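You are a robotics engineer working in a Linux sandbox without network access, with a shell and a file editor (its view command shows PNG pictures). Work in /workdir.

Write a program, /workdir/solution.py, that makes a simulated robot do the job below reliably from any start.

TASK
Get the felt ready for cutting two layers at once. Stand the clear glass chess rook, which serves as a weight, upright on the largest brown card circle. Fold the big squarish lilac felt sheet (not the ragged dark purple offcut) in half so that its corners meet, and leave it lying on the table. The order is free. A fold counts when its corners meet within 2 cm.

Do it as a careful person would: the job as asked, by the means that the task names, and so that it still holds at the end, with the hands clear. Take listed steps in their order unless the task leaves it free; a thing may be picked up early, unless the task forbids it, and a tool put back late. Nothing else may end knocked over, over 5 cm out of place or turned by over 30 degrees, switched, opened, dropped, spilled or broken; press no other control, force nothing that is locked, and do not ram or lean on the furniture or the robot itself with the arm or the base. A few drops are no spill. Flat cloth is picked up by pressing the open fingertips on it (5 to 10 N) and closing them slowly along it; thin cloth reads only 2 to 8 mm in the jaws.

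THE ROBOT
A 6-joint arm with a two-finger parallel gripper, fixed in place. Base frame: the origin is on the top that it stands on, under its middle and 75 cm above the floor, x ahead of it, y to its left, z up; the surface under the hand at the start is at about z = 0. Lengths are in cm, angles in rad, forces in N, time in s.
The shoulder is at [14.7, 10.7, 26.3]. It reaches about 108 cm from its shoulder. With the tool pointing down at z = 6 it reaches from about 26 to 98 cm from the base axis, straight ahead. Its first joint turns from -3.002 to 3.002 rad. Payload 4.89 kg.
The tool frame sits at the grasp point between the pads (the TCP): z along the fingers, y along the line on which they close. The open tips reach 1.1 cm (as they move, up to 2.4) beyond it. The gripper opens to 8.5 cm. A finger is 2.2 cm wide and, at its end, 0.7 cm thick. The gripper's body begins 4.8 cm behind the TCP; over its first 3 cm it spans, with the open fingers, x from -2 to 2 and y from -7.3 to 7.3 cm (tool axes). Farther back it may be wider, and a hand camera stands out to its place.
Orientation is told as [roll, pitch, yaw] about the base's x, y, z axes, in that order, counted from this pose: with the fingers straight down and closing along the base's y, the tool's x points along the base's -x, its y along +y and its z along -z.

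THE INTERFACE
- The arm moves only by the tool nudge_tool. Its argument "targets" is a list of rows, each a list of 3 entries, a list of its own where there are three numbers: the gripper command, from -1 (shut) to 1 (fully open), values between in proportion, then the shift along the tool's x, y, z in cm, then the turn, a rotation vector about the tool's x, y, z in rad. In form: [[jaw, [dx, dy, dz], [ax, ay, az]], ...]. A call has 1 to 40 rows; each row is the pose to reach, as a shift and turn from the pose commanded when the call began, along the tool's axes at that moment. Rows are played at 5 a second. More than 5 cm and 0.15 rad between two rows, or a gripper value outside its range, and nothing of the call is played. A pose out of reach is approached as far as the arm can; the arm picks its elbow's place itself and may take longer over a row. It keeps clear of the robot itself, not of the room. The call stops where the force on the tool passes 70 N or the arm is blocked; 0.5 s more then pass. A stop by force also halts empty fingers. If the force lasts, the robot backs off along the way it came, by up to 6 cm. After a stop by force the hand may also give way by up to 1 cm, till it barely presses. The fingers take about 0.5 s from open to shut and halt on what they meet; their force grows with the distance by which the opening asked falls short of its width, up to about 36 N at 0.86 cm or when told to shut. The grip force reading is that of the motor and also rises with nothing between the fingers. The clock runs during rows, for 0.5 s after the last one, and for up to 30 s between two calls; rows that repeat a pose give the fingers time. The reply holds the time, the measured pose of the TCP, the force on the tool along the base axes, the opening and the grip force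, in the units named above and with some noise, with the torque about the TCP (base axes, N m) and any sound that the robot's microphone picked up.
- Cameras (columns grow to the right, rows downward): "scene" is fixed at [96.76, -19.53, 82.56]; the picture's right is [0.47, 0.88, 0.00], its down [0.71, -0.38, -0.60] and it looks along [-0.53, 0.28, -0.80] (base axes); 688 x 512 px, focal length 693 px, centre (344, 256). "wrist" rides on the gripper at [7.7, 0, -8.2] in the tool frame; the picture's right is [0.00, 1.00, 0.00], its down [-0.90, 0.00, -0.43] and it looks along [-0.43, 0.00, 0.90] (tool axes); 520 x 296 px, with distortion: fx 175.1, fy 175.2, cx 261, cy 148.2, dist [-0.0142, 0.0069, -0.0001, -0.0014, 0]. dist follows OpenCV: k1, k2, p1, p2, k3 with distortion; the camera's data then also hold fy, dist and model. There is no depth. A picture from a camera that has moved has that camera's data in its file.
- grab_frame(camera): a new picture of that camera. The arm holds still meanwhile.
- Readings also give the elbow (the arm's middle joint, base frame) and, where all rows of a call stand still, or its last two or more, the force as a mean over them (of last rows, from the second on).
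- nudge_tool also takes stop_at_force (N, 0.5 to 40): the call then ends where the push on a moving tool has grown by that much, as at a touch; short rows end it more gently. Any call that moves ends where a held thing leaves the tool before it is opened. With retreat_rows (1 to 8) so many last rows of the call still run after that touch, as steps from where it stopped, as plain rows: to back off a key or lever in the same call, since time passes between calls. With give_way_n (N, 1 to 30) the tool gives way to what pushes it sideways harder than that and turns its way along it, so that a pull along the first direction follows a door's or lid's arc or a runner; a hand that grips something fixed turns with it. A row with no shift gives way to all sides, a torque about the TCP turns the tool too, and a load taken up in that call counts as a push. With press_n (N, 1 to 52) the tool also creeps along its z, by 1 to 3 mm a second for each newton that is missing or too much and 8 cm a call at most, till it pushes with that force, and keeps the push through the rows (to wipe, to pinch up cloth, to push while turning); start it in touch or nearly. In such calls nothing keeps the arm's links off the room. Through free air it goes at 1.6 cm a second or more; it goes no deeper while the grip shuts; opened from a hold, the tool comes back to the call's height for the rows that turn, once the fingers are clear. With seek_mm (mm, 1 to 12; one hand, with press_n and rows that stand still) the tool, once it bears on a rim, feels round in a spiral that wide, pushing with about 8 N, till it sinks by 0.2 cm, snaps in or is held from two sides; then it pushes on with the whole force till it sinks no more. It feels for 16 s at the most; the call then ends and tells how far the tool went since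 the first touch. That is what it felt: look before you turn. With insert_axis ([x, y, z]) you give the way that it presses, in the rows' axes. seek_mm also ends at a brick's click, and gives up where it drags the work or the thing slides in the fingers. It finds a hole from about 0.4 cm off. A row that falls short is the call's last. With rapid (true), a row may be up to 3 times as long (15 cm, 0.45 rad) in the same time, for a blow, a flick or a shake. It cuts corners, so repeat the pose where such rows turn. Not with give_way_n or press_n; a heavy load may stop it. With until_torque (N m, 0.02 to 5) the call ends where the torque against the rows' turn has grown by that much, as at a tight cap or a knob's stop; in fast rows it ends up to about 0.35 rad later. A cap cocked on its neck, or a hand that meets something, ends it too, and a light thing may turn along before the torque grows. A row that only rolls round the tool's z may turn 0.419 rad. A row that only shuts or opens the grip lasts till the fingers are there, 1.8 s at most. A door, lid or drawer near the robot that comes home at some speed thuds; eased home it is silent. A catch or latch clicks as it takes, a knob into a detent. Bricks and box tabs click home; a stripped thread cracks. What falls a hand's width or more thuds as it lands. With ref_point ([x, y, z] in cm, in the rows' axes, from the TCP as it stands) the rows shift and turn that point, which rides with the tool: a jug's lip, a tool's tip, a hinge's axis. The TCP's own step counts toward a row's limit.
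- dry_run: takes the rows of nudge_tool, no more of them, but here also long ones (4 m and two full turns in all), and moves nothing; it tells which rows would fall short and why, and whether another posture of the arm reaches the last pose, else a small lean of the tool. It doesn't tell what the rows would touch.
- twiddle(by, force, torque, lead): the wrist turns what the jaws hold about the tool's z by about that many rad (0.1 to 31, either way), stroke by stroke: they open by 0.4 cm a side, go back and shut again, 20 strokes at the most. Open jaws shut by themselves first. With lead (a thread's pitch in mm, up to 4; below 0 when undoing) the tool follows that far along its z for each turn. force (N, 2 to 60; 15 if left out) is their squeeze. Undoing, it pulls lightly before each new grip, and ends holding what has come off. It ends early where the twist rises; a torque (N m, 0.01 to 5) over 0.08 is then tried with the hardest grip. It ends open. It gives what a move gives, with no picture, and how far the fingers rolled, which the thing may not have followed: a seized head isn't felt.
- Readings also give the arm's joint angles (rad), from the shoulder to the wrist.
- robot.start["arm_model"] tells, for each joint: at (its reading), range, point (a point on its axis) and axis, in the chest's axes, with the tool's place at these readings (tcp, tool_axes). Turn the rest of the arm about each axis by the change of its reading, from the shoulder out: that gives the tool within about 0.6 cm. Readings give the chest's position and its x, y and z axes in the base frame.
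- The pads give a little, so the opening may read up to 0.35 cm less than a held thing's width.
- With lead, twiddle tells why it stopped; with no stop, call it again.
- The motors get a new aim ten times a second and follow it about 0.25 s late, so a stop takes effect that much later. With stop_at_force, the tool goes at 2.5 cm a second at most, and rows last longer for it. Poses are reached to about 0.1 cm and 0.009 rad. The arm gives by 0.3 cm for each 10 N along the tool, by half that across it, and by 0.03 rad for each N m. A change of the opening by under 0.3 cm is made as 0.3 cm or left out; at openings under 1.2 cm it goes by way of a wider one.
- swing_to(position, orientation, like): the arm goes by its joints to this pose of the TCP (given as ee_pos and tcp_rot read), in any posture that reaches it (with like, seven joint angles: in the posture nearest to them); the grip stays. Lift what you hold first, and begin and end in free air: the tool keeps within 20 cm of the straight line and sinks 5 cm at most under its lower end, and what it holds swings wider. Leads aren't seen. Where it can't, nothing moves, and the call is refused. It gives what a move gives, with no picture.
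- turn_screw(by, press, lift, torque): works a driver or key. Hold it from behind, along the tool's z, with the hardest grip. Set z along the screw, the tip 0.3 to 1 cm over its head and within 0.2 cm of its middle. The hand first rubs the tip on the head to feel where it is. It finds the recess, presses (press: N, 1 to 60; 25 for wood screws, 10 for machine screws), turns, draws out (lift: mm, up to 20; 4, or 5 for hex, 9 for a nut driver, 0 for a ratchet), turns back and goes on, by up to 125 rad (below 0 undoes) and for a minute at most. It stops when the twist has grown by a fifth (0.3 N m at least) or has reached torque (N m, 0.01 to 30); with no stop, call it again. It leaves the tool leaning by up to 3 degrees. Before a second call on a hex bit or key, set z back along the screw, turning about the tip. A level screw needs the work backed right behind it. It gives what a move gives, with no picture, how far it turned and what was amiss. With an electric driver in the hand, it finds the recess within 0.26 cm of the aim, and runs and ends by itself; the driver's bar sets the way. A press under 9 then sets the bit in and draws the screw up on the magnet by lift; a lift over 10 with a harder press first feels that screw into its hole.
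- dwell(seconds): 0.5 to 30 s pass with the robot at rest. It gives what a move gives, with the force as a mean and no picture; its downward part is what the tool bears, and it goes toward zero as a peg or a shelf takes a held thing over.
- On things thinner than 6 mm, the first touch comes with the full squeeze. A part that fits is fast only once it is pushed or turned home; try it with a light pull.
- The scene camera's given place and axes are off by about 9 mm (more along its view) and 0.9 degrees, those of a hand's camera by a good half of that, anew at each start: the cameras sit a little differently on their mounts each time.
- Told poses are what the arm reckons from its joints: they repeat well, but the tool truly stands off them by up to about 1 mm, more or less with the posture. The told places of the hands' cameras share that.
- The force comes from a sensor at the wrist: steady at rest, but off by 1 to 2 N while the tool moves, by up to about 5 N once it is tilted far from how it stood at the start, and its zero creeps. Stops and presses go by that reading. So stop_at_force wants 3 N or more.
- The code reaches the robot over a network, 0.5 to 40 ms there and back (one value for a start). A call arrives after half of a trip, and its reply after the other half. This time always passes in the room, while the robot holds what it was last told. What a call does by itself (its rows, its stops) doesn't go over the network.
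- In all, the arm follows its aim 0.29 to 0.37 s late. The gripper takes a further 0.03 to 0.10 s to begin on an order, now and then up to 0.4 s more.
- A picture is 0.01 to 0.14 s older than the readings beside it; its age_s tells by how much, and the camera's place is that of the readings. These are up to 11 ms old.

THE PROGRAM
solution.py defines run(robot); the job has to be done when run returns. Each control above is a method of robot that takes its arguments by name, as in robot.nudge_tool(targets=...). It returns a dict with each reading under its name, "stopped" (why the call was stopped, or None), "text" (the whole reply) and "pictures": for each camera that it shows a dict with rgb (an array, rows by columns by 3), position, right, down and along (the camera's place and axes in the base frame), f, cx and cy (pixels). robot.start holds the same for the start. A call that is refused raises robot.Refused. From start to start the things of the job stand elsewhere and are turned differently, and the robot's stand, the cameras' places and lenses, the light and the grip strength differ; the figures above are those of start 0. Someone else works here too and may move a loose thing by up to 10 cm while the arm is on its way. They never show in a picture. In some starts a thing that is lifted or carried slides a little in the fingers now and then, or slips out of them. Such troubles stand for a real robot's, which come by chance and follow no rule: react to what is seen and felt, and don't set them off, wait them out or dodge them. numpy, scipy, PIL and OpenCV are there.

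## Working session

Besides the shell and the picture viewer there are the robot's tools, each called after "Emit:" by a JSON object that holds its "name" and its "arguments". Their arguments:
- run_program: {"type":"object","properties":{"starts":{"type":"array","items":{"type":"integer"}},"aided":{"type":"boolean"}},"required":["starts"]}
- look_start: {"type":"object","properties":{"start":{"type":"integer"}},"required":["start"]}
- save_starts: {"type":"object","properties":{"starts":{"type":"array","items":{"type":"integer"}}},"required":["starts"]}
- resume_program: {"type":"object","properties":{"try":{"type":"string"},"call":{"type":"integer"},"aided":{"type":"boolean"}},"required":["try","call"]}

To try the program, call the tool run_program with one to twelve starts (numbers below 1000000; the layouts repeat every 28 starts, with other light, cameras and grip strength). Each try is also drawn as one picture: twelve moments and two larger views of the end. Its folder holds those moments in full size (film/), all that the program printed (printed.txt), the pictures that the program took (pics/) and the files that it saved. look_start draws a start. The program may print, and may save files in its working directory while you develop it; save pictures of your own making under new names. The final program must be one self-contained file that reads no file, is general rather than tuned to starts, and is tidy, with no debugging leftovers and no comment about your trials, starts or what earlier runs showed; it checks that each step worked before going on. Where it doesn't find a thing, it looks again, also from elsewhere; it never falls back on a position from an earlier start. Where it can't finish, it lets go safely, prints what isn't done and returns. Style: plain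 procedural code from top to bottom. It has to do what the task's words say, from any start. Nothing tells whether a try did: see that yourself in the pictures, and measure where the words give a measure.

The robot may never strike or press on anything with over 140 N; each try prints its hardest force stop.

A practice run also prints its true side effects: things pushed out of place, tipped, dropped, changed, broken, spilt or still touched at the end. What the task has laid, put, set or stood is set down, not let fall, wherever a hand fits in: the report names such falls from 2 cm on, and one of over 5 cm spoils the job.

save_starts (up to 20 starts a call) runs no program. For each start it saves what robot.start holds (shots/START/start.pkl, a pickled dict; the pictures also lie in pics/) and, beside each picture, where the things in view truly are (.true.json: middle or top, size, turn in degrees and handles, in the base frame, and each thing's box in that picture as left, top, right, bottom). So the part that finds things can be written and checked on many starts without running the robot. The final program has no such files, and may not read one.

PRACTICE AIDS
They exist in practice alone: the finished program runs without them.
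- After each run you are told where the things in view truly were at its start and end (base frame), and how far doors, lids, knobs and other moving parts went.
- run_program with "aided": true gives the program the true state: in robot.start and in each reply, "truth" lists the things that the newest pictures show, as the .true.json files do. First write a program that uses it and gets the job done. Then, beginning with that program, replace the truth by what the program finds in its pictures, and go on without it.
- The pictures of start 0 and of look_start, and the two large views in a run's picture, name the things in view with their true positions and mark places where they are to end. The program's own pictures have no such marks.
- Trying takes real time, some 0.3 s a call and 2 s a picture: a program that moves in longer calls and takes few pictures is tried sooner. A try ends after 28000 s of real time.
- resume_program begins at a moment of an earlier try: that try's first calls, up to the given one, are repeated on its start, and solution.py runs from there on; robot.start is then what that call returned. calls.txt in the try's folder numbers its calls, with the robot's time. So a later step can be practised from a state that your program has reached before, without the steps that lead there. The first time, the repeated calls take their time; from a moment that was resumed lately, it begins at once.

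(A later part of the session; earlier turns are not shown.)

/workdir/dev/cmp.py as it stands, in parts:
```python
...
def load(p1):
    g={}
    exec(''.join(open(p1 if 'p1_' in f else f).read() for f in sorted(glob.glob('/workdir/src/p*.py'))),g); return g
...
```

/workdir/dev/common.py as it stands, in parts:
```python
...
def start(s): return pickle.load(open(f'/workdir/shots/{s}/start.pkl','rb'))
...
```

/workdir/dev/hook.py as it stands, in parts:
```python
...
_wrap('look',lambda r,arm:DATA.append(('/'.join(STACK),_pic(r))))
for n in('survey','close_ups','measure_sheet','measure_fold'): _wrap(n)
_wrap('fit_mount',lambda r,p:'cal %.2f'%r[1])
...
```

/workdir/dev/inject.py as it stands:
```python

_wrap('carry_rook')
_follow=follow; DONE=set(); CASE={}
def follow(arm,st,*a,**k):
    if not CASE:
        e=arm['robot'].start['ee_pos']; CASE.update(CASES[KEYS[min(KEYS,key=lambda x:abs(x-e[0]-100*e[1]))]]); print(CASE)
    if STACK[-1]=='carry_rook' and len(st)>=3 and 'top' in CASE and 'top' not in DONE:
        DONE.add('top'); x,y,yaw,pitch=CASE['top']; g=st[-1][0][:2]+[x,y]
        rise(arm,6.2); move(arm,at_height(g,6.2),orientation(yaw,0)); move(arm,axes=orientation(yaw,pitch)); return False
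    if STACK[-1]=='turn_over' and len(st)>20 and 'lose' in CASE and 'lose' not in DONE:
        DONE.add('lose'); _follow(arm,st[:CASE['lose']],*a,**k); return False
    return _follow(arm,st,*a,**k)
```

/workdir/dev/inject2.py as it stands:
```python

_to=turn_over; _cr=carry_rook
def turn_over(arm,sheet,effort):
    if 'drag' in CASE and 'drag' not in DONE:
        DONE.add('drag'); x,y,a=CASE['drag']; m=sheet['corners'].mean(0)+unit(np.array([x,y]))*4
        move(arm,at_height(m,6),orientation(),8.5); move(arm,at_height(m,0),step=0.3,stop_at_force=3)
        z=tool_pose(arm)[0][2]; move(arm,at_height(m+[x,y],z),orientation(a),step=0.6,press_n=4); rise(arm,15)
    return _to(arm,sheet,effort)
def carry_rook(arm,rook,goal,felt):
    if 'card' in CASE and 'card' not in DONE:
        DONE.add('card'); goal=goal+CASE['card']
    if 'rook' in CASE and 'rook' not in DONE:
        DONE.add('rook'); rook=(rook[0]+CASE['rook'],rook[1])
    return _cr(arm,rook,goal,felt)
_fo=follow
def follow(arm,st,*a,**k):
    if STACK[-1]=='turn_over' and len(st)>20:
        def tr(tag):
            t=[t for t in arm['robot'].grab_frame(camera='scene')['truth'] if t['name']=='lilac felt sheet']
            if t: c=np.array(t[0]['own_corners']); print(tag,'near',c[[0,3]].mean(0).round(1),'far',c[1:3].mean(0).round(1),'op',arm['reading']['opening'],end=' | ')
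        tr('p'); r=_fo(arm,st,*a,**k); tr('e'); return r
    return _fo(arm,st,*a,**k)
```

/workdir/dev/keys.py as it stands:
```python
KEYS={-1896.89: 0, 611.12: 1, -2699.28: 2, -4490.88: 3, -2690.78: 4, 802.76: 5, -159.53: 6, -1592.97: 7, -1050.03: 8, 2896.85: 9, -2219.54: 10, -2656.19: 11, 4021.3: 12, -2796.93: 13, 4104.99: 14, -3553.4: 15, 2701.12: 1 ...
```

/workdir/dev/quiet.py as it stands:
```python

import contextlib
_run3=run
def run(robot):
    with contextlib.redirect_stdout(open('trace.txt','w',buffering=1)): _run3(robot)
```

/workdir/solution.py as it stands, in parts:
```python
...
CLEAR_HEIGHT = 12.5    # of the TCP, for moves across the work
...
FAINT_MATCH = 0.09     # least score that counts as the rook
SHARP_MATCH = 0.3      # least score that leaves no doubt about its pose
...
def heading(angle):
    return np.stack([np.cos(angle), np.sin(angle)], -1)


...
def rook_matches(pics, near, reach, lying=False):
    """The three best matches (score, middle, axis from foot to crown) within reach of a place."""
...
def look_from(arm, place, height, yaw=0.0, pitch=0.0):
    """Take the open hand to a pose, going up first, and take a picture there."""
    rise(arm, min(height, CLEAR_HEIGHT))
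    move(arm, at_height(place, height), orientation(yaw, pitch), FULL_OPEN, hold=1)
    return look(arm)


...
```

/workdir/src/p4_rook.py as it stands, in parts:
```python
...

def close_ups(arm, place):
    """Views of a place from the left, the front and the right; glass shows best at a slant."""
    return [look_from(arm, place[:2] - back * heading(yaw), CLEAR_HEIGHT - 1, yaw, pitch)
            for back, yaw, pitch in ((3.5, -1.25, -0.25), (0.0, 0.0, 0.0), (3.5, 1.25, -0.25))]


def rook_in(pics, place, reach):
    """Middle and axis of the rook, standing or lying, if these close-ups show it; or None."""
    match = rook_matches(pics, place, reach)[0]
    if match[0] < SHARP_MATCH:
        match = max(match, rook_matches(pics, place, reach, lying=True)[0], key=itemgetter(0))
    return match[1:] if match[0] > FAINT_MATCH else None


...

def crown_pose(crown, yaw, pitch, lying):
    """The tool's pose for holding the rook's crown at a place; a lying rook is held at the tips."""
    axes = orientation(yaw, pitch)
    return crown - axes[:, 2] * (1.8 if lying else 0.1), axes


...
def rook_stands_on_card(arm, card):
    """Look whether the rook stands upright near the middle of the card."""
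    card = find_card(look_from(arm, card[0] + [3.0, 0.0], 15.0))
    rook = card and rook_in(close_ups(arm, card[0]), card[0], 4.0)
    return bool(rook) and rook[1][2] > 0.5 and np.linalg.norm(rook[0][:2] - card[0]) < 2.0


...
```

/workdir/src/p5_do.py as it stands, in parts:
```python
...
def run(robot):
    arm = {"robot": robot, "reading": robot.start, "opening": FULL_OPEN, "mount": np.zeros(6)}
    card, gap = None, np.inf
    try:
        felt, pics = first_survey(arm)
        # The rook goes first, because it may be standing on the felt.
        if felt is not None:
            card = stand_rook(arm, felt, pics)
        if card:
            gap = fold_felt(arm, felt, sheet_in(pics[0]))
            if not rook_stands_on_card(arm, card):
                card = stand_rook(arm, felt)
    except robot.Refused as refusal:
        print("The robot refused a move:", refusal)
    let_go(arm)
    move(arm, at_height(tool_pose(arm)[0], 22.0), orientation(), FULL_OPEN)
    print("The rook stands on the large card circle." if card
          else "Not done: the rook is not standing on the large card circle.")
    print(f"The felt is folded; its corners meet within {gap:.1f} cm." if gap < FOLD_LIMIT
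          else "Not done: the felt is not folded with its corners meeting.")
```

View /workdir/dev/a.png

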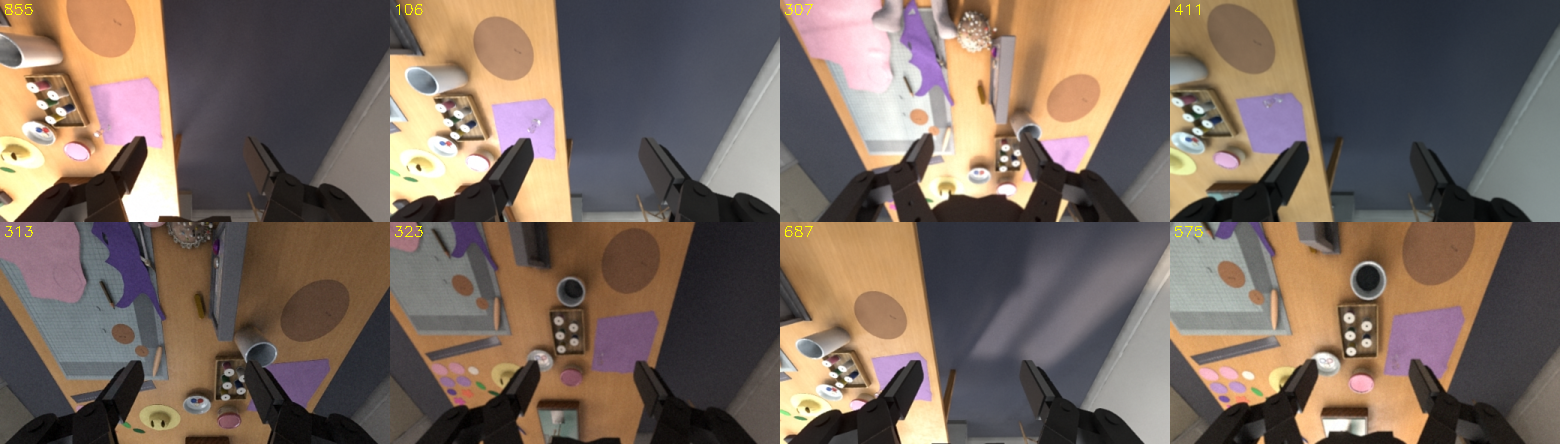

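Emit:
{"name": "run_program", "arguments": {"starts": [855,307,411,313,323,687,575,424]}}

```text
start 855: the program ran to its end; ended at 139 s after 86 calls; force stops 0; side effects: none; picture: runs/040_start855/film.png
truly, at the start (base frame, cm): glass chess rook middle [70.3, -7.7, 2.6], turned 89.0 degrees; large card circle middle [40.0, 0.0, 0.0], its own corners [[34.3, -5.7, 0.0], [45.7, -5.7, 0.0], [45.7, 5.7, 0.0], [34.3, 5.7, 0.0]], 100% lying open; lilac felt sheet middle [66.9, 1.2, 0.1], its own corners [[56.2, -8.6, 0.1], [77.8, -10.3, 0.2], [79.9, 10.6, 0.1], [53.4, 9.3, 0.1]], 100% lying open
truly, at the end (base frame, cm): glass chess rook middle [39.9, 0.0, 2.5], turned 89.0 degrees; large card circle middle [40.0, 0.0, 0.0], its own corners [[34.3, -5.7, 0.0], [45.7, -5.7, 0.0], [45.7, 5.7, 0.0], [34.3, 5.7, 0.0]], 100% lying open; lilac felt sheet middle [61.6, 1.0, 1.1], its own corners [[57.1, -8.7, 0.1], [56.8, -10.2, 0.8], [54.9, 10.3, 0.3], [54.4, 9.2, 0.1]], 51% lying open; pencil pot middle [46.5, -16.0, 4.5], turned 0.0 degrees; framed magnet board middle [32.0, -24.5, 6.4], turned 0.0 degrees; thread spool middle [57.7, -16.3, 2.4], turned 0.0 degrees; dome magnet middle [28.8, -26.1, 4.1], turned 0.0 degrees; thread spool middle [55.5, -20.7, 2.4], turned 0.0 degrees; crystal magnet middle [26.1, -26.2, 2.8], turned 0.0 degrees; bead-head pin middle [24.4, -28.3, 3.7], turned 0.0 degrees; thread spool middle [62.7, -16.3, 2.4], turned 0.0 degrees; brass pattern weight middle [38.1, -29.0, 0.5], turned 14.0 degrees; thread spool middle [60.5, -20.7, 2.4], turned 0.0 degrees; wooden spool tray middle [61.0, -18.5, 1.1], turned 2.0 degrees; thread spool middle [65.5, -20.7, 2.4], turned 0.0 degrees; pincushion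 middle [21.6, -31.1, 1.7], turned 0.0 degrees

start 307: the program ran to its end; ended at 136 s after 86 calls; force stops 0; side effects: none; picture: runs/040_start307/film.png
truly, at the start (base frame, cm): glass chess rook middle [72.2, 3.7, 2.6], turned -15.0 degrees; large card circle middle [40.0, 0.0, 0.0], its own corners [[34.3, -5.7, 0.0], [45.7, -5.7, 0.0], [45.7, 5.7, 0.0], [34.3, 5.7, 0.0]], 100% lying open; lilac felt sheet middle [67.1, 1.0, 0.1], its own corners [[56.0, -8.5, 0.1], [77.6, -10.7, 0.2], [80.3, 10.1, 0.1], [53.8, 9.5, 0.1]], 100% lying open; craft table top [41.0, -30.8, 0.0], turned 0.0 degrees; framed magnet board middle [32.0, -24.5, 6.4], turned 0.0 degrees; bead-head pin middle [20.6, -29.9, 5.0], turned 0.0 degrees; bead-head pin middle [19.9, -31.2, 5.3], turned 0.0 degrees; dome magnet middle [28.8, -26.1, 4.1], turned 0.0 degrees; bead-head pin middle [19.8, -32.0, 5.2], turned 0.0 degrees; bead-head pin middle [21.5, -27.4, 3.9], turned 0.0 degrees; crystal magnet middle [26.1, -26.2, 2.8], turned 0.0 degrees; brass pattern weight middle [38.1, -29.0, 0.5], turned 14.0 degrees; pincushion middle [21.6, -31.1, 1.7], turned 0.0 degrees; drawing compass middle [25.1, -39.9, 0.7], turned 0.0 degrees; pencil pot middle [46.5, -16.0, 4.5], turned 0.0 degrees; purple felt offcut middle [27.8, -44.4, 0.5], its own corners [[17.2, -47.7, 0.4], [37.9, -49.6, 0.4], [41.3, -37.5, 0.4], [14.8, -44.8, 0.3]], 100% lying open
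truly, at the end (base frame, cm): glass chess rook middle [39.8, 0.1, 2.5], turned -22.0 degrees; large card circle middle [40.0, 0.1, 0.0], its own corners [[34.3, -5.7, 0.0], [45.7, -5.7, 0.0], [45.7, 5.8, 0.0], [34.3, 5.8, 0.0]], 100% lying open; lilac felt sheet middle [61.7, 1.3, 1.1], its own corners [[57.0, -8.5, 0.1], [56.6, -9.8, 0.6], [55.4, 10.7, 0.3], [54.8, 9.5, 0.1]], 51% lying open; craft table top [41.0, -30.8, 0.0], turned 0.0 degrees; pencil pot middle [46.5, -16.0, 4.5], turned 0.0 degrees; framed magnet board middle [32.0, -24.5, 6.4], turned 0.0 degrees; thread spool middle [57.7, -16.3, 2.4], turned 0.0 degrees; thread spool middle [55.5, -20.7, 2.4], turned 0.0 degrees; thread spool middle [62.7, -16.3, 2.4], turned 0.0 degrees; brass pattern weight middle [38.1, -29.0, 0.5], turned 14.0 degrees; thread spool middle [60.5, -20.7, 2.4], turned 0.0 degrees; wooden spool tray middle [61.0, -18.5, 1.1], turned 2.0 degrees; thread spool middle [65.5, -20.7, 2.4], turned 0.0 degrees; pincushion middle [21.6, -31.1, 1.7], turned 0.0 degrees; drawing compass middle [25.1, -39.9, 0.7], turned 0.0 degrees

start 411: the program ran to its end; ended at 159 s after 106 calls; force stops 0; side effects: none; picture: runs/040_start411/film.png
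truly, at the start (base frame, cm): glass chess rook middle [55.3, 4.8, 2.6], turned -144.0 degrees; large card circle middle [40.0, 0.0, 0.0], its own corners [[34.3, -5.7, 0.0], [45.7, -5.7, 0.0], [45.7, 5.7, 0.0], [34.3, 5.7, 0.0]], 100% lying open; lilac felt sheet middle [66.9, 1.0, 0.1], its own corners [[55.9, -8.6, 0.1], [77.5, -10.8, 0.2], [80.1, 10.1, 0.1], [53.6, 9.4, 0.1]], 100% lying open; craft table top [41.0, -30.8, 0.0], turned 0.0 degrees
truly, at the end (base frame, cm): glass chess rook middle [40.4, 0.0, 2.5], turned -144.0 degrees; large card circle middle [40.0, 0.0, 0.0], its own corners [[34.3, -5.7, 0.0], [45.7, -5.7, 0.0], [45.7, 5.7, 0.0], [34.3, 5.7, 0.0]], 100% lying open; lilac felt sheet middle [61.6, 1.1, 1.0], its own corners [[56.9, -8.6, 0.1], [56.4, -10.0, 0.6], [55.0, 10.4, 0.3], [54.8, 9.4, 0.1]], 51% lying open; craft table top [41.0, -30.8, 0.0], turned 0.0 degrees; pencil pot middle [46.5, -16.0, 4.5], turned 0.0 degrees; framed magnet board middle [32.0, -24.5, 6.4], turned 0.0 degrees; thread spool middle [57.7, -16.3, 2.4], turned 0.0 degrees; dome magnet middle [28.8, -26.1, 4.1], turned 0.0 degrees; thread spool middle [55.5, -20.7, 2.4], turned 0.0 degrees; crystal magnet middle [26.1, -26.2, 2.8], turned 0.0 degrees; thread spool middle [62.7, -16.3, 2.4], turned 0.0 degrees; brass pattern weight middle [38.1, -29.0, 0.5], turned 14.0 degrees; thread spool middle [60.5, -20.7, 2.4], turned 0.0 degrees; wooden spool tray middle [61.0, -18.5, 1.1], turned 2.0 degrees; thread spool middle [65.5, -20.7, 2.4], turned 0.0 degrees; pincushion middle [21.6, -31.1, 1.7], turned 0.0 degrees

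start 313: the program ran to its end; ended at 129 s after 76 calls; force stops 0; side effects: none; picture: runs/040_start313/film.png
truly, at the start (base frame, cm): glass chess rook middle [74.2, 0.2, 2.6], turned -146.0 degrees; large card circle middle [40.0, 5.0, 0.0], its own corners [[34.3, -0.7, 0.0], [45.7, -0.7, 0.0], [45.7, 10.7, 0.0], [34.3, 10.7, 0.0]], 100% lying open; lilac felt sheet middle [67.2, 6.1, 0.1], its own corners [[56.0, -3.2, 0.1], [77.6, -5.8, 0.2], [80.5, 15.1, 0.1], [54.0, 14.8, 0.1]], 100% lying open; craft table top [41.0, -25.8, 0.0], turned 0.0 degrees; framed magnet board middle [32.0, -19.5, 6.4], turned 0.0 degrees; bead-head pin middle [23.4, -24.3, 5.4], turned 0.0 degrees; bead-head pin middle [23.4, -25.6, 5.2], turned 0.0 degrees; bead-head pin middle [22.0, -26.3, 5.9], turned 0.0 degrees; dome magnet middle [28.8, -21.1, 4.1], turned 0.0 degrees; bead-head pin middle [23.5, -23.3, 4.8], turned 0.0 degrees; bead-head pin middle [23.4, -26.5, 4.9], turned 0.0 degrees; bead-head pin middle [22.4, -25.4, 5.0], turned 0.0 degrees; bead-head pin middle [24.4, -23.3, 3.7], turned 0.0 degrees; brass pattern weight middle [38.1, -24.0, 0.5], turned 14.0 degrees; bead-head pin middle [23.0, -27.4, 4.0], turned 0.0 degrees; bead-head pin middle [22.5, -26.9, 4.2], turned 0.0 degrees
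truly, at the end (base frame, cm): glass chess rook middle [39.8, 5.1, 2.5], turned -153.0 degrees; large card circle middle [40.0, 5.0, 0.0], its own corners [[34.2, -0.7, 0.0], [45.6, -0.8, 0.0], [45.8, 10.6, 0.0], [34.3, 10.7, 0.0]], 100% lying open; lilac felt sheet middle [62.0, 6.0, 1.3], its own corners [[57.2, -3.7, 0.1], [57.8, -5.1, 0.1], [55.8, 15.4, 0.2], [54.7, 14.3, 0.1]], 52% lying open; craft table top [41.0, -25.8, 0.0], turned 0.0 degrees; pencil pot middle [46.5, -11.0, 4.5], turned 0.0 degrees; framed magnet board middle [32.0, -19.5, 6.4], turned 0.0 degrees; thread spool middle [57.7, -11.3, 2.4], turned 0.0 degrees; dome magnet middle [28.8, -21.1, 4.1], turned 0.0 degrees; thread spool middle [55.5, -15.7, 2.4], turned 0.0 degrees; crystal magnet middle [26.1, -21.2, 2.8], turned 0.0 degrees; bead-head pin middle [23.5, -23.3, 4.8], turned 0.0 degrees; bead-head pin middle [23.4, -24.3, 5.4], turned 0.0 degrees; bead-head pin middle [21.5, -22.4, 3.9], turned 0.0 degrees; brass pattern weight middle [38.1, -24.0, 0.5], turned 14.0 degrees; thread spool middle [62.7, -11.3, 2.4], turned 0.0 degrees; bead-head pin middle [23.2, -25.1, 5.8], turned 0.0 degrees

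start 323: the program ran to its end; ended at 151 s after 96 calls; force stops 0; side effects: none; picture: runs/040_start323/film.png
truly, at the start (base frame, cm): glass chess rook middle [70.3, -7.7, 2.6], turned 89.0 degrees; large card circle middle [40.0, 0.0, 0.0], its own corners [[34.3, -5.7, 0.0], [45.7, -5.7, 0.0], [45.7, 5.7, 0.0], [34.3, 5.7, 0.0]], 100% lying open; lilac felt sheet middle [66.9, 1.2, 0.1], its own corners [[56.2, -8.6, 0.1], [77.8, -10.3, 0.2], [79.9, 10.6, 0.1], [53.4, 9.3, 0.1]], 100% lying open; craft table top [41.0, -30.8, 0.0], turned 0.0 degrees; pencil pot middle [46.5, -16.0, 4.5], turned 0.0 degrees; thread spool middle [57.7, -16.3, 2.4], turned 0.0 degrees; thread spool middle [55.5, -20.7, 2.4], turned 0.0 degrees; thread spool middle [62.7, -16.3, 2.4], turned 0.0 degrees; thread spool middle [60.5, -20.7, 2.4], turned 0.0 degrees; wooden spool tray middle [61.0, -18.5, 1.1], turned 2.0 degrees; framed magnet board middle [32.0, -24.5, 6.4], turned 0.0 degrees; thread spool middle [65.5, -20.7, 2.4], turned 0.0 degrees; brass pattern weight middle [38.1, -29.0, 0.5], turned 14.0 degrees; button tin lid middle [78.5, -18.0, 3.6], turned 0.0 degrees; button middle [71.3, -28.3, 0.9], turned 30.0 degrees; button dish middle [72.0, -29.5, 1.2], turned 0.0 degrees
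truly, at the end (base frame, cm): glass chess rook middle [40.0, -0.1, 2.5], turned 89.0 degrees; large card circle middle [40.0, 0.0, 0.0], its own corners [[34.3, -5.7, 0.0], [45.7, -5.7, 0.0], [45.7, 5.7, 0.0], [34.3, 5.7, 0.0]], 100% lying open; lilac felt sheet middle [61.7, 1.1, 1.1], its own corners [[57.2, -8.7, 0.1], [56.7, -10.0, 0.7], [55.1, 10.5, 0.3], [54.5, 9.2, 0.1]], 50% lying open; craft table top [41.0, -30.8, 0.0], turned 0.0 degrees; pencil pot middle [46.5, -16.0, 4.5], turned 0.0 degrees; framed magnet board middle [32.0, -24.5, 6.4], turned 0.0 degrees; thread spool middle [57.7, -16.3, 2.4], turned 0.0 degrees; thread spool middle [55.5, -20.7, 2.4], turned 0.0 degrees; thread spool middle [62.7, -16.3, 2.4], turned 0.0 degrees; brass pattern weight middle [38.1, -29.0, 0.5], turned 14.0 degrees; thread spool middle [60.5, -20.7, 2.4], turned 0.0 degrees; wooden spool tray middle [61.0, -18.5, 1.1], turned 2.0 degrees; thread spool middle [65.5, -20.7, 2.4], turned 0.0 degrees; pincushion middle [21.6, -31.1, 1.7], turned 0.0 degrees; drawing compass middle [25.1, -39.9, 0.7], turned 0.0 degrees
truly, parts that move: presser foot slides from 0 (shut) to 9 (open) mm: 0 at the start, 0 to 0 on the way, 0 at the end

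start 687: the program ran to its end; ended at 131 s after 77 calls; force stops 0; side effects: none; picture: runs/040_start687/film.png
truly, at the start (base frame, cm): glass chess rook middle [70.3, -7.7, 2.6], turned 89.0 degrees; large card circle middle [40.0, 0.0, 0.0], its own corners [[34.3, -5.7, 0.0], [45.7, -5.7, 0.0], [45.7, 5.7, 0.0], [34.3, 5.7, 0.0]], 100% lying open; lilac felt sheet middle [66.9, 1.2, 0.1], its own corners [[56.2, -8.6, 0.1], [77.8, -10.3, 0.2], [79.9, 10.6, 0.1], [53.4, 9.3, 0.1]], 100% lying open; craft table top [41.0, -30.8, 0.0], turned 0.0 degrees
truly, at the end (base frame, cm): glass chess rook middle [39.8, -0.1, 2.5], turned 78.0 degrees; large card circle middle [40.0, 0.0, 0.0], its own corners [[34.3, -5.7, 0.0], [45.7, -5.7, 0.0], [45.7, 5.7, 0.0], [34.3, 5.7, 0.0]], 100% lying open; lilac felt sheet middle [61.4, 1.0, 1.2], its own corners [[57.2, -8.7, 0.1], [56.7, -10.2, 0.1], [54.5, 10.2, 0.2], [54.5, 9.2, 0.1]], 51% lying open; pencil pot middle [46.5, -16.0, 4.5], turned 0.0 degrees; framed magnet board middle [32.0, -24.5, 6.4], turned 0.0 degrees; thread spool middle [57.7, -16.3, 2.4], turned 0.0 degrees; dome magnet middle [28.8, -26.1, 4.1], turned 0.0 degrees; thread spool middle [55.5, -20.7, 2.4], turned 0.0 degrees; thread spool middle [62.7, -16.3, 2.4], turned 0.0 degrees; wooden spool tray middle [61.0, -18.5, 1.1], turned 2.0 degrees; thread spool middle [65.5, -20.7, 2.4], turned 0.0 degrees

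start 575: the program ran to its end; ended at 153 s after 97 calls; force stops 0; side effects: none; picture: runs/040_start575/film.png
truly, at the start (base frame, cm): glass chess rook middle [70.3, -7.7, 2.6], turned 89.0 degrees; large card circle middle [40.0, 0.0, 0.0], its own corners [[34.3, -5.7, 0.0], [45.7, -5.7, 0.0], [45.7, 5.7, 0.0], [34.3, 5.7, 0.0]], 100% lying open; lilac felt sheet middle [66.9, 1.2, 0.1], its own corners [[56.2, -8.6, 0.1], [77.8, -10.3, 0.2], [79.9, 10.6, 0.1], [53.4, 9.3, 0.1]], 100% lying open; craft table top [41.0, -30.8, 0.0], turned 0.0 degrees; pencil pot middle [46.5, -16.0, 4.5], turned 0.0 degrees; thread spool middle [55.5, -20.7, 2.4], turned 0.0 degrees; thread spool middle [57.7, -16.3, 2.4], turned 0.0 degrees; thread spool middle [60.5, -20.7, 2.4], turned 0.0 degrees; thread spool middle [62.7, -16.3, 2.4], turned 0.0 degrees; wooden spool tray middle [61.0, -18.5, 1.1], turned 2.0 degrees; thread spool middle [65.5, -20.7, 2.4], turned 0.0 degrees; framed magnet board middle [32.0, -24.5, 6.4], turned 0.0 degrees; brass pattern weight middle [38.1, -29.0, 0.5], turned 14.0 degrees; button middle [71.3, -28.3, 0.9], turned 30.0 degrees; button tin lid middle [78.5, -18.0, 3.6], turned 0.0 degrees; button dish middle [72.0, -29.5, 1.2], turned 0.0 degrees
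truly, at the end (base frame, cm): glass chess rook middle [39.8, 0.1, 2.5], turned 88.0 degrees; large card circle middle [40.0, 0.0, 0.0], its own corners [[34.3, -5.7, 0.0], [45.7, -5.7, 0.0], [45.7, 5.7, 0.0], [34.3, 5.7, 0.0]], 100% lying open; lilac felt sheet middle [61.6, 1.0, 1.0], its own corners [[57.4, -8.9, 0.1], [57.1, -10.4, 0.8], [54.7, 10.0, 0.3], [54.2, 8.9, 0.1]], 52% lying open; pencil pot middle [46.5, -16.0, 4.5], turned 0.0 degrees; framed magnet board middle [32.0, -24.5, 6.4], turned 0.0 degrees; thread spool middle [57.7, -16.3, 2.4], turned 0.0 degrees; thread spool middle [55.5, -20.7, 2.4], turned 0.0 degrees; thread spool middle [62.7, -16.3, 2.4], turned 0.0 degrees; thread spool middle [60.5, -20.7, 2.4], turned 0.0 degrees; wooden spool tray middle [61.0, -18.5, 1.1], turned 2.0 degrees; thread spool middle [65.5, -20.7, 2.4], turned 0.0 degrees

start 424: the program ran to its end; ended at 169 s after 106 calls; force stops 0; side effects: none; picture: runs/040_start424/film.png
truly, at the start (base frame, cm): glass chess rook middle [79.2, 6.7, 2.6], turned 165.0 degrees; large card circle middle [40.0, 0.0, 0.0], its own corners [[34.3, -5.7, 0.0], [45.7, -5.7, 0.0], [45.7, 5.7, 0.0], [34.3, 5.7, 0.0]], 100% lying open; lilac felt sheet middle [67.0, 1.0, 0.1], its own corners [[56.0, -8.6, 0.1], [77.6, -10.7, 0.2], [80.2, 10.2, 0.1], [53.7, 9.4, 0.1]], 100% lying open; craft table top [41.0, -30.8, 0.0], turned 0.0 degrees; pencil pot middle [46.5, -16.0, 4.5], turned 0.0 degrees; thread spool middle [57.7, -16.3, 2.4], turned 0.0 degrees; thread spool middle [62.7, -16.3, 2.4], turned 0.0 degrees; thread spool middle [55.5, -20.7, 2.4], turned 0.0 degrees; wooden spool tray middle [61.0, -18.5, 1.1], turned 2.0 degrees;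 thread spool middle [60.5, -20.7, 2.4], turned 0.0 degrees; thread spool middle [65.5, -20.7, 2.4], turned 0.0 degrees; framed magnet board middle [32.0, -24.5, 6.4], turned 0.0 degrees; dome magnet middle [28.8, -26.1, 4.1], turned 0.0 degrees
truly, at the end (base frame, cm): glass chess rook middle [39.3, 0.0, 2.5], turned 164.0 degrees; large card circle middle [40.0, 0.0, 0.0], its own corners [[34.3, -5.7, 0.0], [45.7, -5.8, 0.0], [45.7, 5.7, 0.0], [34.3, 5.7, 0.0]], 100% lying open; lilac felt sheet middle [61.6, 1.1, 1.1], its own corners [[57.1, -8.7, 0.1], [56.4, -10.0, 0.7], [55.2, 10.5, 0.3], [54.7, 9.3, 0.1]], 51% lying open; craft table top [41.0, -30.8, 0.0], turned 0.0 degrees; pencil pot middle [46.5, -16.0, 4.5], turned 0.0 degrees; framed magnet board middle [32.0, -24.5, 6.4], turned 0.0 degrees; thread spool middle [57.7, -16.3, 2.4], turned 0.0 degrees; dome magnet middle [28.8, -26.1, 4.1], turned 0.0 degrees; thread spool middle [55.5, -20.7, 2.4], turned 0.0 degrees; crystal magnet middle [26.1, -26.2, 2.8], turned 0.0 degrees; thread spool middle [62.7, -16.3, 2.4], turned 0.0 degrees; brass pattern weight middle [38.1, -29.0, 0.5], turned 14.0 degrees; thread spool middle [60.5, -20.7, 2.4], turned 0.0 degrees; wooden spool tray middle [61.0, -18.5, 1.1], turned 2.0 degrees; thread spool middle [65.5, -20.7, 2.4], turned 0.0 degrees; pincushion middle [21.6, -31.1, 1.7], turned 0.0 degrees
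truly, parts that move: presser foot slides from 0 (shut) to 9 (open) mm: 0 at the start, 0 to 0 on the way, 0 at the end
```

```bash
cd /workdir && for d in runs/036_*; do echo "== $d"; cat $d/trace.txt | sed 's/The rook stands.*//; s/ | st \[[^]]*\]//g; s/The felt is folded; its corners meet//' ; done | cut -c1-900
```

```text
== runs/036_*cat: 'runs/036_*/trace.txt': No such file or directory
```

```bash
cd /workdir && for d in runs/040_*; do echo "== $d"; cat $d/trace.txt | sed 's/The rook stands.*//; s/ | st \[[^]]*\]//g; s/The felt is folded; its corners meet//' ; done | cut -c1-900
```

```text
== runs/040_start307
cal 0.06 | R0.25/0.01@72.1,3.9 | R0.40@72.3,3.8 | R0.47 | R0.47@72.4,3.8 | R0.52 | R0.52@72.1,3.9 | grip True 2.03 | R0.32@39.9,0.3 | oncard True | pinch 0.29 | turn True | q0.96 [1.15 2.64] | q0.98 [1.76 1.19] | q0.97 [1.54 1.49] | R0.31@39.8,0.2 | oncard True | 
 within 1.5 cm.
== runs/040_start313
cal 0.06 | R0.19/0.07@74.3,0.1 | R0.31@74.2,-0.0 | R0.36 | R0.36@74.2,0.1 | R0.47 | R0.47@74.0,0.1 | grip True 2.03 | R0.32@39.6,5.0 | oncard True | pinch 0.31 | turn True | q0.98 [0.65 2.87] | q0.98 [1.57 1.63] | R0.32@39.6,5.0 | oncard True | 
 within 1.6 cm.
== runs/040_start323
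cal 0.07 | R0.21/0.08@70.4,-7.6 | R0.20@70.3,-7.6 | L0.07@70.8,-8.2 | R0.18 | R0.18@70.5,-7.6 | R0.25 | R0.25@70.5,-7.6 | grip True 2.05 | R0.15@40.1,0.0 | L0.03@40.4,1.3 | oncard True | pinch 0.26 | turn True | q0.99 [2.14 2.77] | q0.99 [1.81 1.19] | q1.00 [1.83 1.16] | q1.00 [1.55 1.6 ] | R0.18@40.1,0.0 | L0.04@41.0,-1.3 | oncard True | 
 within 1.6 cm.
== runs/040_start411
cal 0.05 | R0.26/0.03@55.7,4.9 | R0.37@55.4,4.9 | R0.45 | R0.45@55.2,5.0 | R0.48 | R0.48@55.6,5.0 | grip True 2.05 | R0.40@40.5,0.1 | oncard True | pinch 0.24 | turn True | q1.00 [1.99 1.83] | q1.00 [1.79 1.03] | q1.00 [1.74 1.25] | q1.00 [1.77 1.06] | q1.00 [1.7  1.11] | R0.42@40.5,0.1 | oncard True | 
 within 1.7 cm.
== runs/040_start424
cal 0.05 | R0.16/0.08@79.5,6.5 | R0.37@79.4,6.6 | R0.39 | R0.39@80.0,6.6 | R0.45 | R0.45@79.8,6.8 | grip True 2.05 | R0.24@39.5,0.0 | L0.05@40.1,1.4 | oncard True | pinch 0.32 | turn True | q1.00 [1.34 3.44] | q1.00 [1.95 0.98] | q1.00 [1.8  1.23] | q1.00 [1.8  1.22] | q1.00 [1.68 1.41] | R0.26@39.4,0.1 | L0.08@39.8,-0.9 | oncard True | 
 within 1.7 cm.
== runs/040_start575
cal 0.07 | R0.19/0.02@70.1,-7.8 | R0.18@70.2,-7.7 | L0.06@71.0,-5.4 | R0.20 | R0.20@70.0,-7.9 | R0.34 | R0.34@70.0,-7.7 | grip True 2.04 | R0.27@39.5,-0.0 | L0.07@40.0,-1.0 | oncard True | STOP pinch [78.54, 0.05, 2.72] stopped in row 9: the held thing left the tool; the commande | pinch 0.24 | turn True | q1.00 [0.79 4.03] | q0.99 [1.71 2.53] | q1.00 [1.72 1.28] | q1.00 [1.73 1.41] | R0.28@39.6,0.0 | L0.09@39.9,-1.0 | oncard True | 
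 within 1.7 cm.
== runs/040_start687
cal 0.05 | R0.40/0.04@70.4,-7.7 | R0.39@70.4,-7.8 | R0.41 | R0.41@70.6,-7.9 | R0.55 | R0.55@70.5,-7.9 | grip True 2.04 | R0.56@40.0,-0.2 | oncard True | STOP pinch [78.96, -0.05, 2.66] stopped in row 9: the held thing left the tool; the commande | pinch 0.32 | turn True | q0.99 [1.39 3.24] | q1.00 [1.58 0.96] | R0.52@40.0,-0.2 | oncard True | 
 within 1.6 cm.
== runs/040_start855
cal 0.07 | R0.29/0.02@70.4,-7.6 | R0.29@70.4,-7.6 | L0.07@71.6,-5.6 | R0.36 | R0.36@70.4,-7.9 | R0.45 | R0.45@70.4,-7.7 | grip True 2.05 | R0.46@39.9,0.0 | oncard True | pinch 0.36 | turn True | q0.98 [2.08 2.58] | q0.98 [1.77 1.02] | q0.98 [1.66 1.21] | R0.46@39.9,0.0 | oncard True | 
 within 1.7 cm.
```

```bash
cd /workdir && python - <<'E'
s=open('src/p4_rook.py').read()
old=s[s.index('def close_ups'):s.index('def crown_pose')]
new='''def rook_near(arm, place):
    """Middle and axis of the rook, standing or lying, if a close look round a place shows it;
    or None. The views are from the left, the front and the right: glass shows best at a slant."""
    pics = [look_from(arm, place[:2] - back * heading(yaw), CLEAR_HEIGHT - 1, yaw, pitch)
            for back, yaw, pitch in ((3.5, -1.25, -0.25), (0.0, 0.0, 0.0), (3.5, 1.25, -0.25))]
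    match = rook_matches(pics, place, 10.0)[0]
    if match[0] < SHARP_MATCH:
        match = max(match, rook_matches(pics, place, 10.0, lying=True)[0], key=itemgetter(0))
    return match[1:] if match[0] > FAINT_MATCH else None


def locate_rook(arm, pics, place):
    """Go through the likely places in a survey until a close look shows the rook; or None."""
    for lying in (False, True):
        for score, middle, _ in rook_matches(pics, place, 30.0, lying):
            if score > FAINT_MATCH and (rook := rook_near(arm, middle)):
                return rook
    return None


'''
s=s.replace(old,new).replace('rook_in(close_ups(arm, card[0]), card[0], 4.0)','rook_near(arm, card[0])')
open('src/p4_rook.py','w').write(s)
s=open('dev/hook.py').read().replace("'close_ups'","'rook_near'"); open('dev/hook.py','w').write(s)
import pickle
exec(open('dev/keys.py').read())
for n in (323,575,313,424,855):
    e=pickle.load(open(f'shots/{n}/start.pkl','rb'))['ee_pos']; KEYS[round(float(e[0]+100*e[1]),2)]=n
open('dev/keys.py','w').write('KEYS=%r\n'%KEYS)
E
(cat src/p*.py dev/hook.py dev/keys.py; echo; echo "CASES={27:dict(card=(-7,4),rook=(3,0,0)),323:dict(top=(0,0,0.3,1.2),rook=(0,3.5,0)),313:dict(top=(22,2,-0.8,1.2)),9:dict(top=(1,-2,-0.5,1.2),rook=(-5,-2,0))}"; cat dev/inject.py dev/inject2.py dev/quiet.py) > solution.py; python -c "import solution"
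```

```text
(no output)
```

Emit:
{"name": "run_program", "arguments": {"starts": [27,323,313,9], "aided": true}}

```text
start 27: the program ran to its end; ended at 158 s after 97 calls; force stops 0; side effects: none; picture: runs/041_start27/film.png
truly, at the start (base frame, cm): glass chess rook middle [72.2, 3.7, 2.6], turned -15.0 degrees; large card circle middle [40.0, 0.0, 0.0], its own corners [[34.3, -5.7, 0.0], [45.7, -5.7, 0.0], [45.7, 5.7, 0.0], [34.3, 5.7, 0.0]], 100% lying open; lilac felt sheet middle [67.1, 1.0, 0.1], its own corners [[56.0, -8.5, 0.1], [77.6, -10.7, 0.2], [80.3, 10.1, 0.1], [53.8, 9.5, 0.1]], 100% lying open; craft table top [41.0, -30.8, 0.0], turned 0.0 degrees
truly, at the end (base frame, cm): glass chess rook middle [40.0, -0.5, 2.5], turned -19.0 degrees; large card circle middle [40.0, 0.0, 0.0], its own corners [[34.3, -5.7, 0.0], [45.7, -5.7, 0.0], [45.7, 5.7, 0.0], [34.3, 5.7, 0.0]], 100% lying open; lilac felt sheet middle [61.3, 1.1, 1.2], its own corners [[57.0, -8.7, 0.1], [56.5, -10.0, 0.1], [54.7, 10.5, 0.2], [54.3, 9.2, 0.1]], 52% lying open; craft table top [41.0, -30.8, 0.0], turned 0.0 degrees; pencil pot middle [46.5, -16.0, 4.5], turned 0.0 degrees; framed magnet board middle [32.0, -24.5, 6.4], turned 0.0 degrees; thread spool middle [57.7, -16.3, 2.4], turned 0.0 degrees; thread spool middle [55.5, -20.7, 2.4], turned 0.0 degrees; thread spool middle [62.7, -16.3, 2.4], turned 0.0 degrees; brass pattern weight middle [38.1, -29.0, 0.5], turned 14.0 degrees; thread spool middle [60.5, -20.7, 2.4], turned 0.0 degrees; wooden spool tray middle [61.0, -18.5, 1.1], turned 2.0 degrees; thread spool middle [65.5, -20.7, 2.4], turned 0.0 degrees; drawing compass middle [25.1, -39.9, 0.7], turned 0.0 degrees

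start 323: the program ran to its end; ended at 120 s after 68 calls; force stops 0; side effects: glass rook tipped; picture: runs/041_start323/film.png
truly, at the start (base frame, cm): glass chess rook middle [70.3, -7.7, 2.6], turned 89.0 degrees; large card circle middle [40.0, 0.0, 0.0], its own corners [[34.3, -5.7, 0.0], [45.7, -5.7, 0.0], [45.7, 5.7, 0.0], [34.3, 5.7, 0.0]], 100% lying open; lilac felt sheet middle [66.9, 1.2, 0.1], its own corners [[56.2, -8.6, 0.1], [77.8, -10.3, 0.2], [79.9, 10.6, 0.1], [53.4, 9.3, 0.1]], 100% lying open; craft table top [41.0, -30.8, 0.0], turned 0.0 degrees; pencil pot middle [46.5, -16.0, 4.5], turned 0.0 degrees; thread spool middle [57.7, -16.3, 2.4], turned 0.0 degrees; thread spool middle [55.5, -20.7, 2.4], turned 0.0 degrees; thread spool middle [62.7, -16.3, 2.4], turned 0.0 degrees; thread spool middle [60.5, -20.7, 2.4], turned 0.0 degrees; wooden spool tray middle [61.0, -18.5, 1.1], turned 2.0 degrees; framed magnet board middle [32.0, -24.5, 6.4], turned 0.0 degrees; thread spool middle [65.5, -20.7, 2.4], turned 0.0 degrees; brass pattern weight middle [38.1, -29.0, 0.5], turned 14.0 degrees; button tin lid middle [78.5, -18.0, 3.6], turned 0.0 degrees; button middle [71.3, -28.3, 0.9], turned 30.0 degrees; button dish middle [72.0, -29.5, 1.2], turned 0.0 degrees
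truly, at the end (base frame, cm): glass chess rook middle [38.9, -0.4, 1.3], turned 111.0 degrees; large card circle middle [40.0, 0.0, 0.0], its own corners [[34.2, -5.7, 0.0], [45.7, -5.7, 0.0], [45.7, 5.7, 0.0], [34.2, 5.7, 0.0]], 100% lying open; lilac felt sheet middle [66.9, 1.2, 0.1], its own corners [[56.2, -8.6, 0.1], [77.8, -10.3, 0.2], [79.9, 10.6, 0.1], [53.4, 9.3, 0.1]], 100% lying open; craft table top [41.0, -30.8, 0.0], turned 0.0 degrees; pencil pot middle [46.5, -16.0, 4.5], turned 0.0 degrees; framed magnet board middle [32.0, -24.5, 6.4], turned 0.0 degrees; thread spool middle [57.7, -16.3, 2.4], turned 0.0 degrees; thread spool middle [55.5, -20.7, 2.4], turned 0.0 degrees; brass pattern weight middle [38.1, -29.0, 0.5], turned 14.0 degrees; thread spool middle [62.7, -16.3, 2.4], turned 0.0 degrees; thread spool middle [60.5, -20.7, 2.4], turned 0.0 degrees; wooden spool tray middle [61.0, -18.5, 1.1], turned 2.0 degrees; thread spool middle [65.5, -20.7, 2.4], turned 0.0 degrees; pincushion middle [21.6, -31.1, 1.7], turned 0.0 degrees; drawing compass middle [25.1, -39.9, 0.7], turned 0.0 degrees
truly, parts that move: presser foot slides from 0 (shut) to 9 (open) mm: 0 at the start, 0 to 0 on the way, 0 at the end

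start 313: the program ran to its end; ended at 230 s after 138 calls; force stops 0; side effects: none; picture: runs/041_start313/film.png
truly, at the start (base frame, cm): glass chess rook middle [74.2, 0.2, 2.6], turned -146.0 degrees; large card circle middle [40.0, 5.0, 0.0], its own corners [[34.3, -0.7, 0.0], [45.7, -0.7, 0.0], [45.7, 10.7, 0.0], [34.3, 10.7, 0.0]], 100% lying open; lilac felt sheet middle [67.2, 6.1, 0.1], its own corners [[56.0, -3.2, 0.1], [77.6, -5.8, 0.2], [80.5, 15.1, 0.1], [54.0, 14.8, 0.1]], 100% lying open; craft table top [41.0, -25.8, 0.0], turned 0.0 degrees; framed magnet board middle [32.0, -19.5, 6.4], turned 0.0 degrees; bead-head pin middle [23.4, -24.3, 5.4], turned 0.0 degrees; bead-head pin middle [23.4, -25.6, 5.2], turned 0.0 degrees; bead-head pin middle [22.0, -26.3, 5.9], turned 0.0 degrees; dome magnet middle [28.8, -21.1, 4.1], turned 0.0 degrees; bead-head pin middle [23.5, -23.3, 4.8], turned 0.0 degrees; bead-head pin middle [23.4, -26.5, 4.9], turned 0.0 degrees; bead-head pin middle [22.4, -25.4, 5.0], turned 0.0 degrees; bead-head pin middle [24.4, -23.3, 3.7], turned 0.0 degrees; brass pattern weight middle [38.1, -24.0, 0.5], turned 14.0 degrees; bead-head pin middle [23.0, -27.4, 4.0], turned 0.0 degrees; bead-head pin middle [22.5, -26.9, 4.2], turned 0.0 degrees
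truly, at the end (base frame, cm): glass chess rook middle [39.9, 5.0, 2.5], turned 38.0 degrees; large card circle middle [39.9, 5.0, 0.0], its own corners [[34.2, -0.7, 0.0], [45.6, -0.7, 0.0], [45.6, 10.7, 0.0], [34.1, 10.7, 0.0]], 100% lying open; lilac felt sheet middle [61.8, 6.1, 1.0], its own corners [[57.1, -3.6, 0.1], [56.3, -4.8, 0.8], [55.3, 15.6, 0.4], [55.0, 14.5, 0.1]], 52% lying open; craft table top [41.0, -25.8, 0.0], turned 0.0 degrees; pencil pot middle [46.5, -11.0, 4.5], turned 0.0 degrees; framed magnet board middle [32.0, -19.5, 6.4], turned 0.0 degrees; thread spool middle [57.7, -11.3, 2.4], turned 0.0 degrees; dome magnet middle [28.8, -21.1, 4.1], turned 0.0 degrees; thread spool middle [55.5, -15.7, 2.4], turned 0.0 degrees; crystal magnet middle [26.1, -21.2, 2.8], turned 0.0 degrees; bead-head pin middle [23.5, -23.3, 4.8], turned 0.0 degrees; bead-head pin middle [23.4, -24.3, 5.4], turned 0.0 degrees; bead-head pin middle [21.5, -22.4, 3.9], turned 0.0 degrees; brass pattern weight middle [38.1, -24.0, 0.5], turned 14.0 degrees; thread spool middle [62.7, -11.3, 2.4], turned 0.0 degrees; bead-head pin middle [23.2, -25.1, 5.8], turned 0.0 degrees

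start 9: the program ran to its end; ended at 371 s after 210 calls; force stops 0; side effects: none; picture: runs/041_start9/film.png
truly, at the start (base frame, cm): glass chess rook middle [56.0, 4.7, 2.6], turned -135.0 degrees; large card circle middle [40.0, 0.0, 0.0], its own corners [[34.3, -5.7, 0.0], [45.7, -5.7, 0.0], [45.7, 5.7, 0.0], [34.3, 5.7, 0.0]], 100% lying open; lilac felt sheet middle [67.0, 1.0, 0.1], its own corners [[55.9, -8.5, 0.1], [77.5, -10.9, 0.2], [80.2, 10.0, 0.1], [53.7, 9.5, 0.1]], 100% lying open; craft table top [41.0, -30.8, 0.0], turned 0.0 degrees
truly, at the end (base frame, cm): glass chess rook middle [39.8, -0.2, 2.5], turned 39.0 degrees; large card circle middle [40.0, 0.0, 0.0], its own corners [[34.3, -5.7, 0.0], [45.7, -5.7, 0.0], [45.7, 5.7, 0.0], [34.3, 5.7, 0.0]], 100% lying open; lilac felt sheet middle [62.1, 0.7, 1.2], its own corners [[57.6, -9.2, 0.1], [57.9, -10.6, 0.1], [55.6, 9.8, 0.2], [54.8, 8.8, 0.1]], 52% lying open; craft table top [41.0, -30.8, 0.0], turned 0.0 degrees; pencil pot middle [46.5, -16.0, 4.5], turned 0.0 degrees; framed magnet board middle [32.0, -24.5, 6.4], turned 0.0 degrees; thread spool middle [57.7, -16.3, 2.4], turned 0.0 degrees; thread spool middle [55.5, -20.7, 2.4], turned 0.0 degrees; brass pattern weight middle [38.1, -29.0, 0.5], turned 14.0 degrees; thread spool middle [62.7, -16.3, 2.4], turned 0.0 degrees; thread spool middle [60.5, -20.7, 2.4], turned 0.0 degrees; wooden spool tray middle [61.0, -18.5, 1.1], turned 2.0 degrees; thread spool middle [65.5, -20.7, 2.4], turned 0.0 degrees; pink ribbon roll middle [8.6, -29.9, 1.9], turned 0.0 degrees
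```

```bash
cd /workdir && n=$(ls runs | tail -1 | cut -c1-3); for d in runs/${n}_*; do echo "== $d"; cat $d/trace.txt | sed 's/ | pinch.*//; s/The felt is folded; its corners meet//' ; done | cut -c1-1300
```

```text
== runs/041_start27
{'card': (-7, 4), 'rook': (3, 0, 0)}
cal 0.04 | R0.41/0.02@72.0,3.7 | R0.47/-0.02@72.1,3.7 | R0.10 | R0.50@72.2,3.7 | grip False 5.47 | R0.35/0.00@72.1,3.7 | R0.47/-0.02@72.0,3.7 | R0.56 | R0.56@72.0,3.7 | R0.59 | R0.59@72.1,3.7 | grip True 2.04 | R0.50/-0.04@39.8,-0.5 | oncard True
 within 1.4 cm.
== runs/041_start313
{'top': (22, 2, -0.8, 1.2)}
cal 0.06 | R0.20/0.06@74.1,0.2 | R0.29/0.07@74.2,0.1 | L0.05/0.03@74.4,1.1 | R0.38 | R0.38@73.8,0.2 | R0.47 | R0.47@74.1,0.1 | grip True 2.03 | R0.07/0.02@59.4,8.8 | L0.27/0.14@60.8,7.5 | R0.11/0.01@59.6,8.9 | L0.29/0.08@60.7,7.5 | L0.34 | L0.34@60.7,7.5 | L0.30 | L0.30@60.5,7.7 | grip True 2.07 | STOP carry_rook [41.94, 5.04, 7.55] stopped in row 26: the held thing left the tool; the command | R0.20/0.02@43.8,5.1 | R0.30/-0.00@43.6,5.4 | L0.09/0.02@43.9,6.5 | R0.42 | R0.42@43.6,5.4 | R0.35 | R0.35@43.6,5.3 | grip True 2.03 | R0.31/-0.00@39.6,4.9 | oncard True
 within 1.7 cm.
== runs/041_start323
{'top': (0, 0, 0.3, 1.2), 'rook': (0, 3.5, 0)}
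cal 0.07 | R0.23/0.09@70.4,-7.6 | R0.19/-0.00@70.3,-7.6 | L0.04/0.00@71.9,-5.5 | R-0.05 | R0.21@70.4,-7.8 | grip False 5.51 | R0.19/0.01@70.5,-7.6 | R0.19/0.01@70.4,-7.6 | L0.03/0.01@71.8,-5.5 | R0.20 | R0.20@70.5,-7.6 | R0.24 | R0.24@70.4,-7.6 | grip True 2.05 | R0.03/0.03@70.0,-24.3 | L0.17/0.10@39.0,-0.2 | R0.04/-0.00@36.8,-0.8 | L0.23/0.06@39.0,-0.3 | SHORT grip_rook [38.2 -2.4 11.9]/[39.  -0.3 12.5] | The robot refused a move: row 1 steps farther than a row can; nothing moved
Not done: the rook is not standing on the large card circle.
Not done: the felt is not folded with its corners meeting.
== runs/041_start9
{'top': (1, -2, -0.5, 1.2), 'rook': (-5, -2, 0)}
cal 0.05 | R0.34/0.02@55.9,4.6 | R0.37/0.00@55.8,4.6 | R-0.05 | R0.34@55.8,4.7 | grip False 5.52 | R0.27/0.03@55.8,4.5 | R0.36/0.00@55.9,4.6 | R0.37 | R0.37@55.6,4.6 | R0.52 | R0.52@55.8,4.6 | grip True 2.04 | R0.07/0.03@40.5,-1.9 | L0.25/0.07@40.0,-1.5 | R0.08/-0.00@38.5,-0.6 | L0.40/0.15@39.9,-1.7 | SHORT grip_rook [41.6 -2.4  9.7]/[41.9 -2.9  5.9] | L0.47 | L0.47@40.0,-1.6 | SHORT grip_rook [42.  -2.5  6.8]/[42.  -2.8  2.9] | L0.39 | L0.39@40.2,-1.9 | grip False 0.00 | R0.01/0.01@89.2,27.0 | L0.21/0.09@40.0,-1.6 | R0.10/-0.00@38.4,-0.6 | L0.37/0.12@39.9,-1.7 | SHORT grip_rook [41.7 -2.4  9.7]/[41.9 -2.8  5.9] | L0.42 | L0.42@39.8,-1.7 | SHORT grip_rook [41.9 -2.4  7.4]/[41.8 -2.8  2.9] | L0.40 | L0.40@40.2,-1.9 | grip False 0.00 | R0.13/0.01@41.5,-2.6 | R0.08/0.03@38.4,-0.6 | L0.42/0.18@39.9,-1.7 | SHORT grip_rook [41.3 -2.2 10. ]/[41.9 -2.9  5.9] | L0.47 | L0.47@39.9,-1.6 | SHORT grip_rook [41.8 -2.4  7.8]/[41.9 -2.8  2.9] | L0.41 | L0.41@40.2,-1.8 | grip False 0.00 | R0.12/0.08@38.1,-0.7 | R0.11/-0.02@38.7,-0.8 | L0.40/0.13@39.9,-1.5 | L0.37 | L0.37@40.2,-1.8 | L0.43 | L0.43@40.2,-2.0 | grip True 2.12 | R0.31/0.00@39.7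,-0.3 | oncard True
 within 1.6 cm.
```

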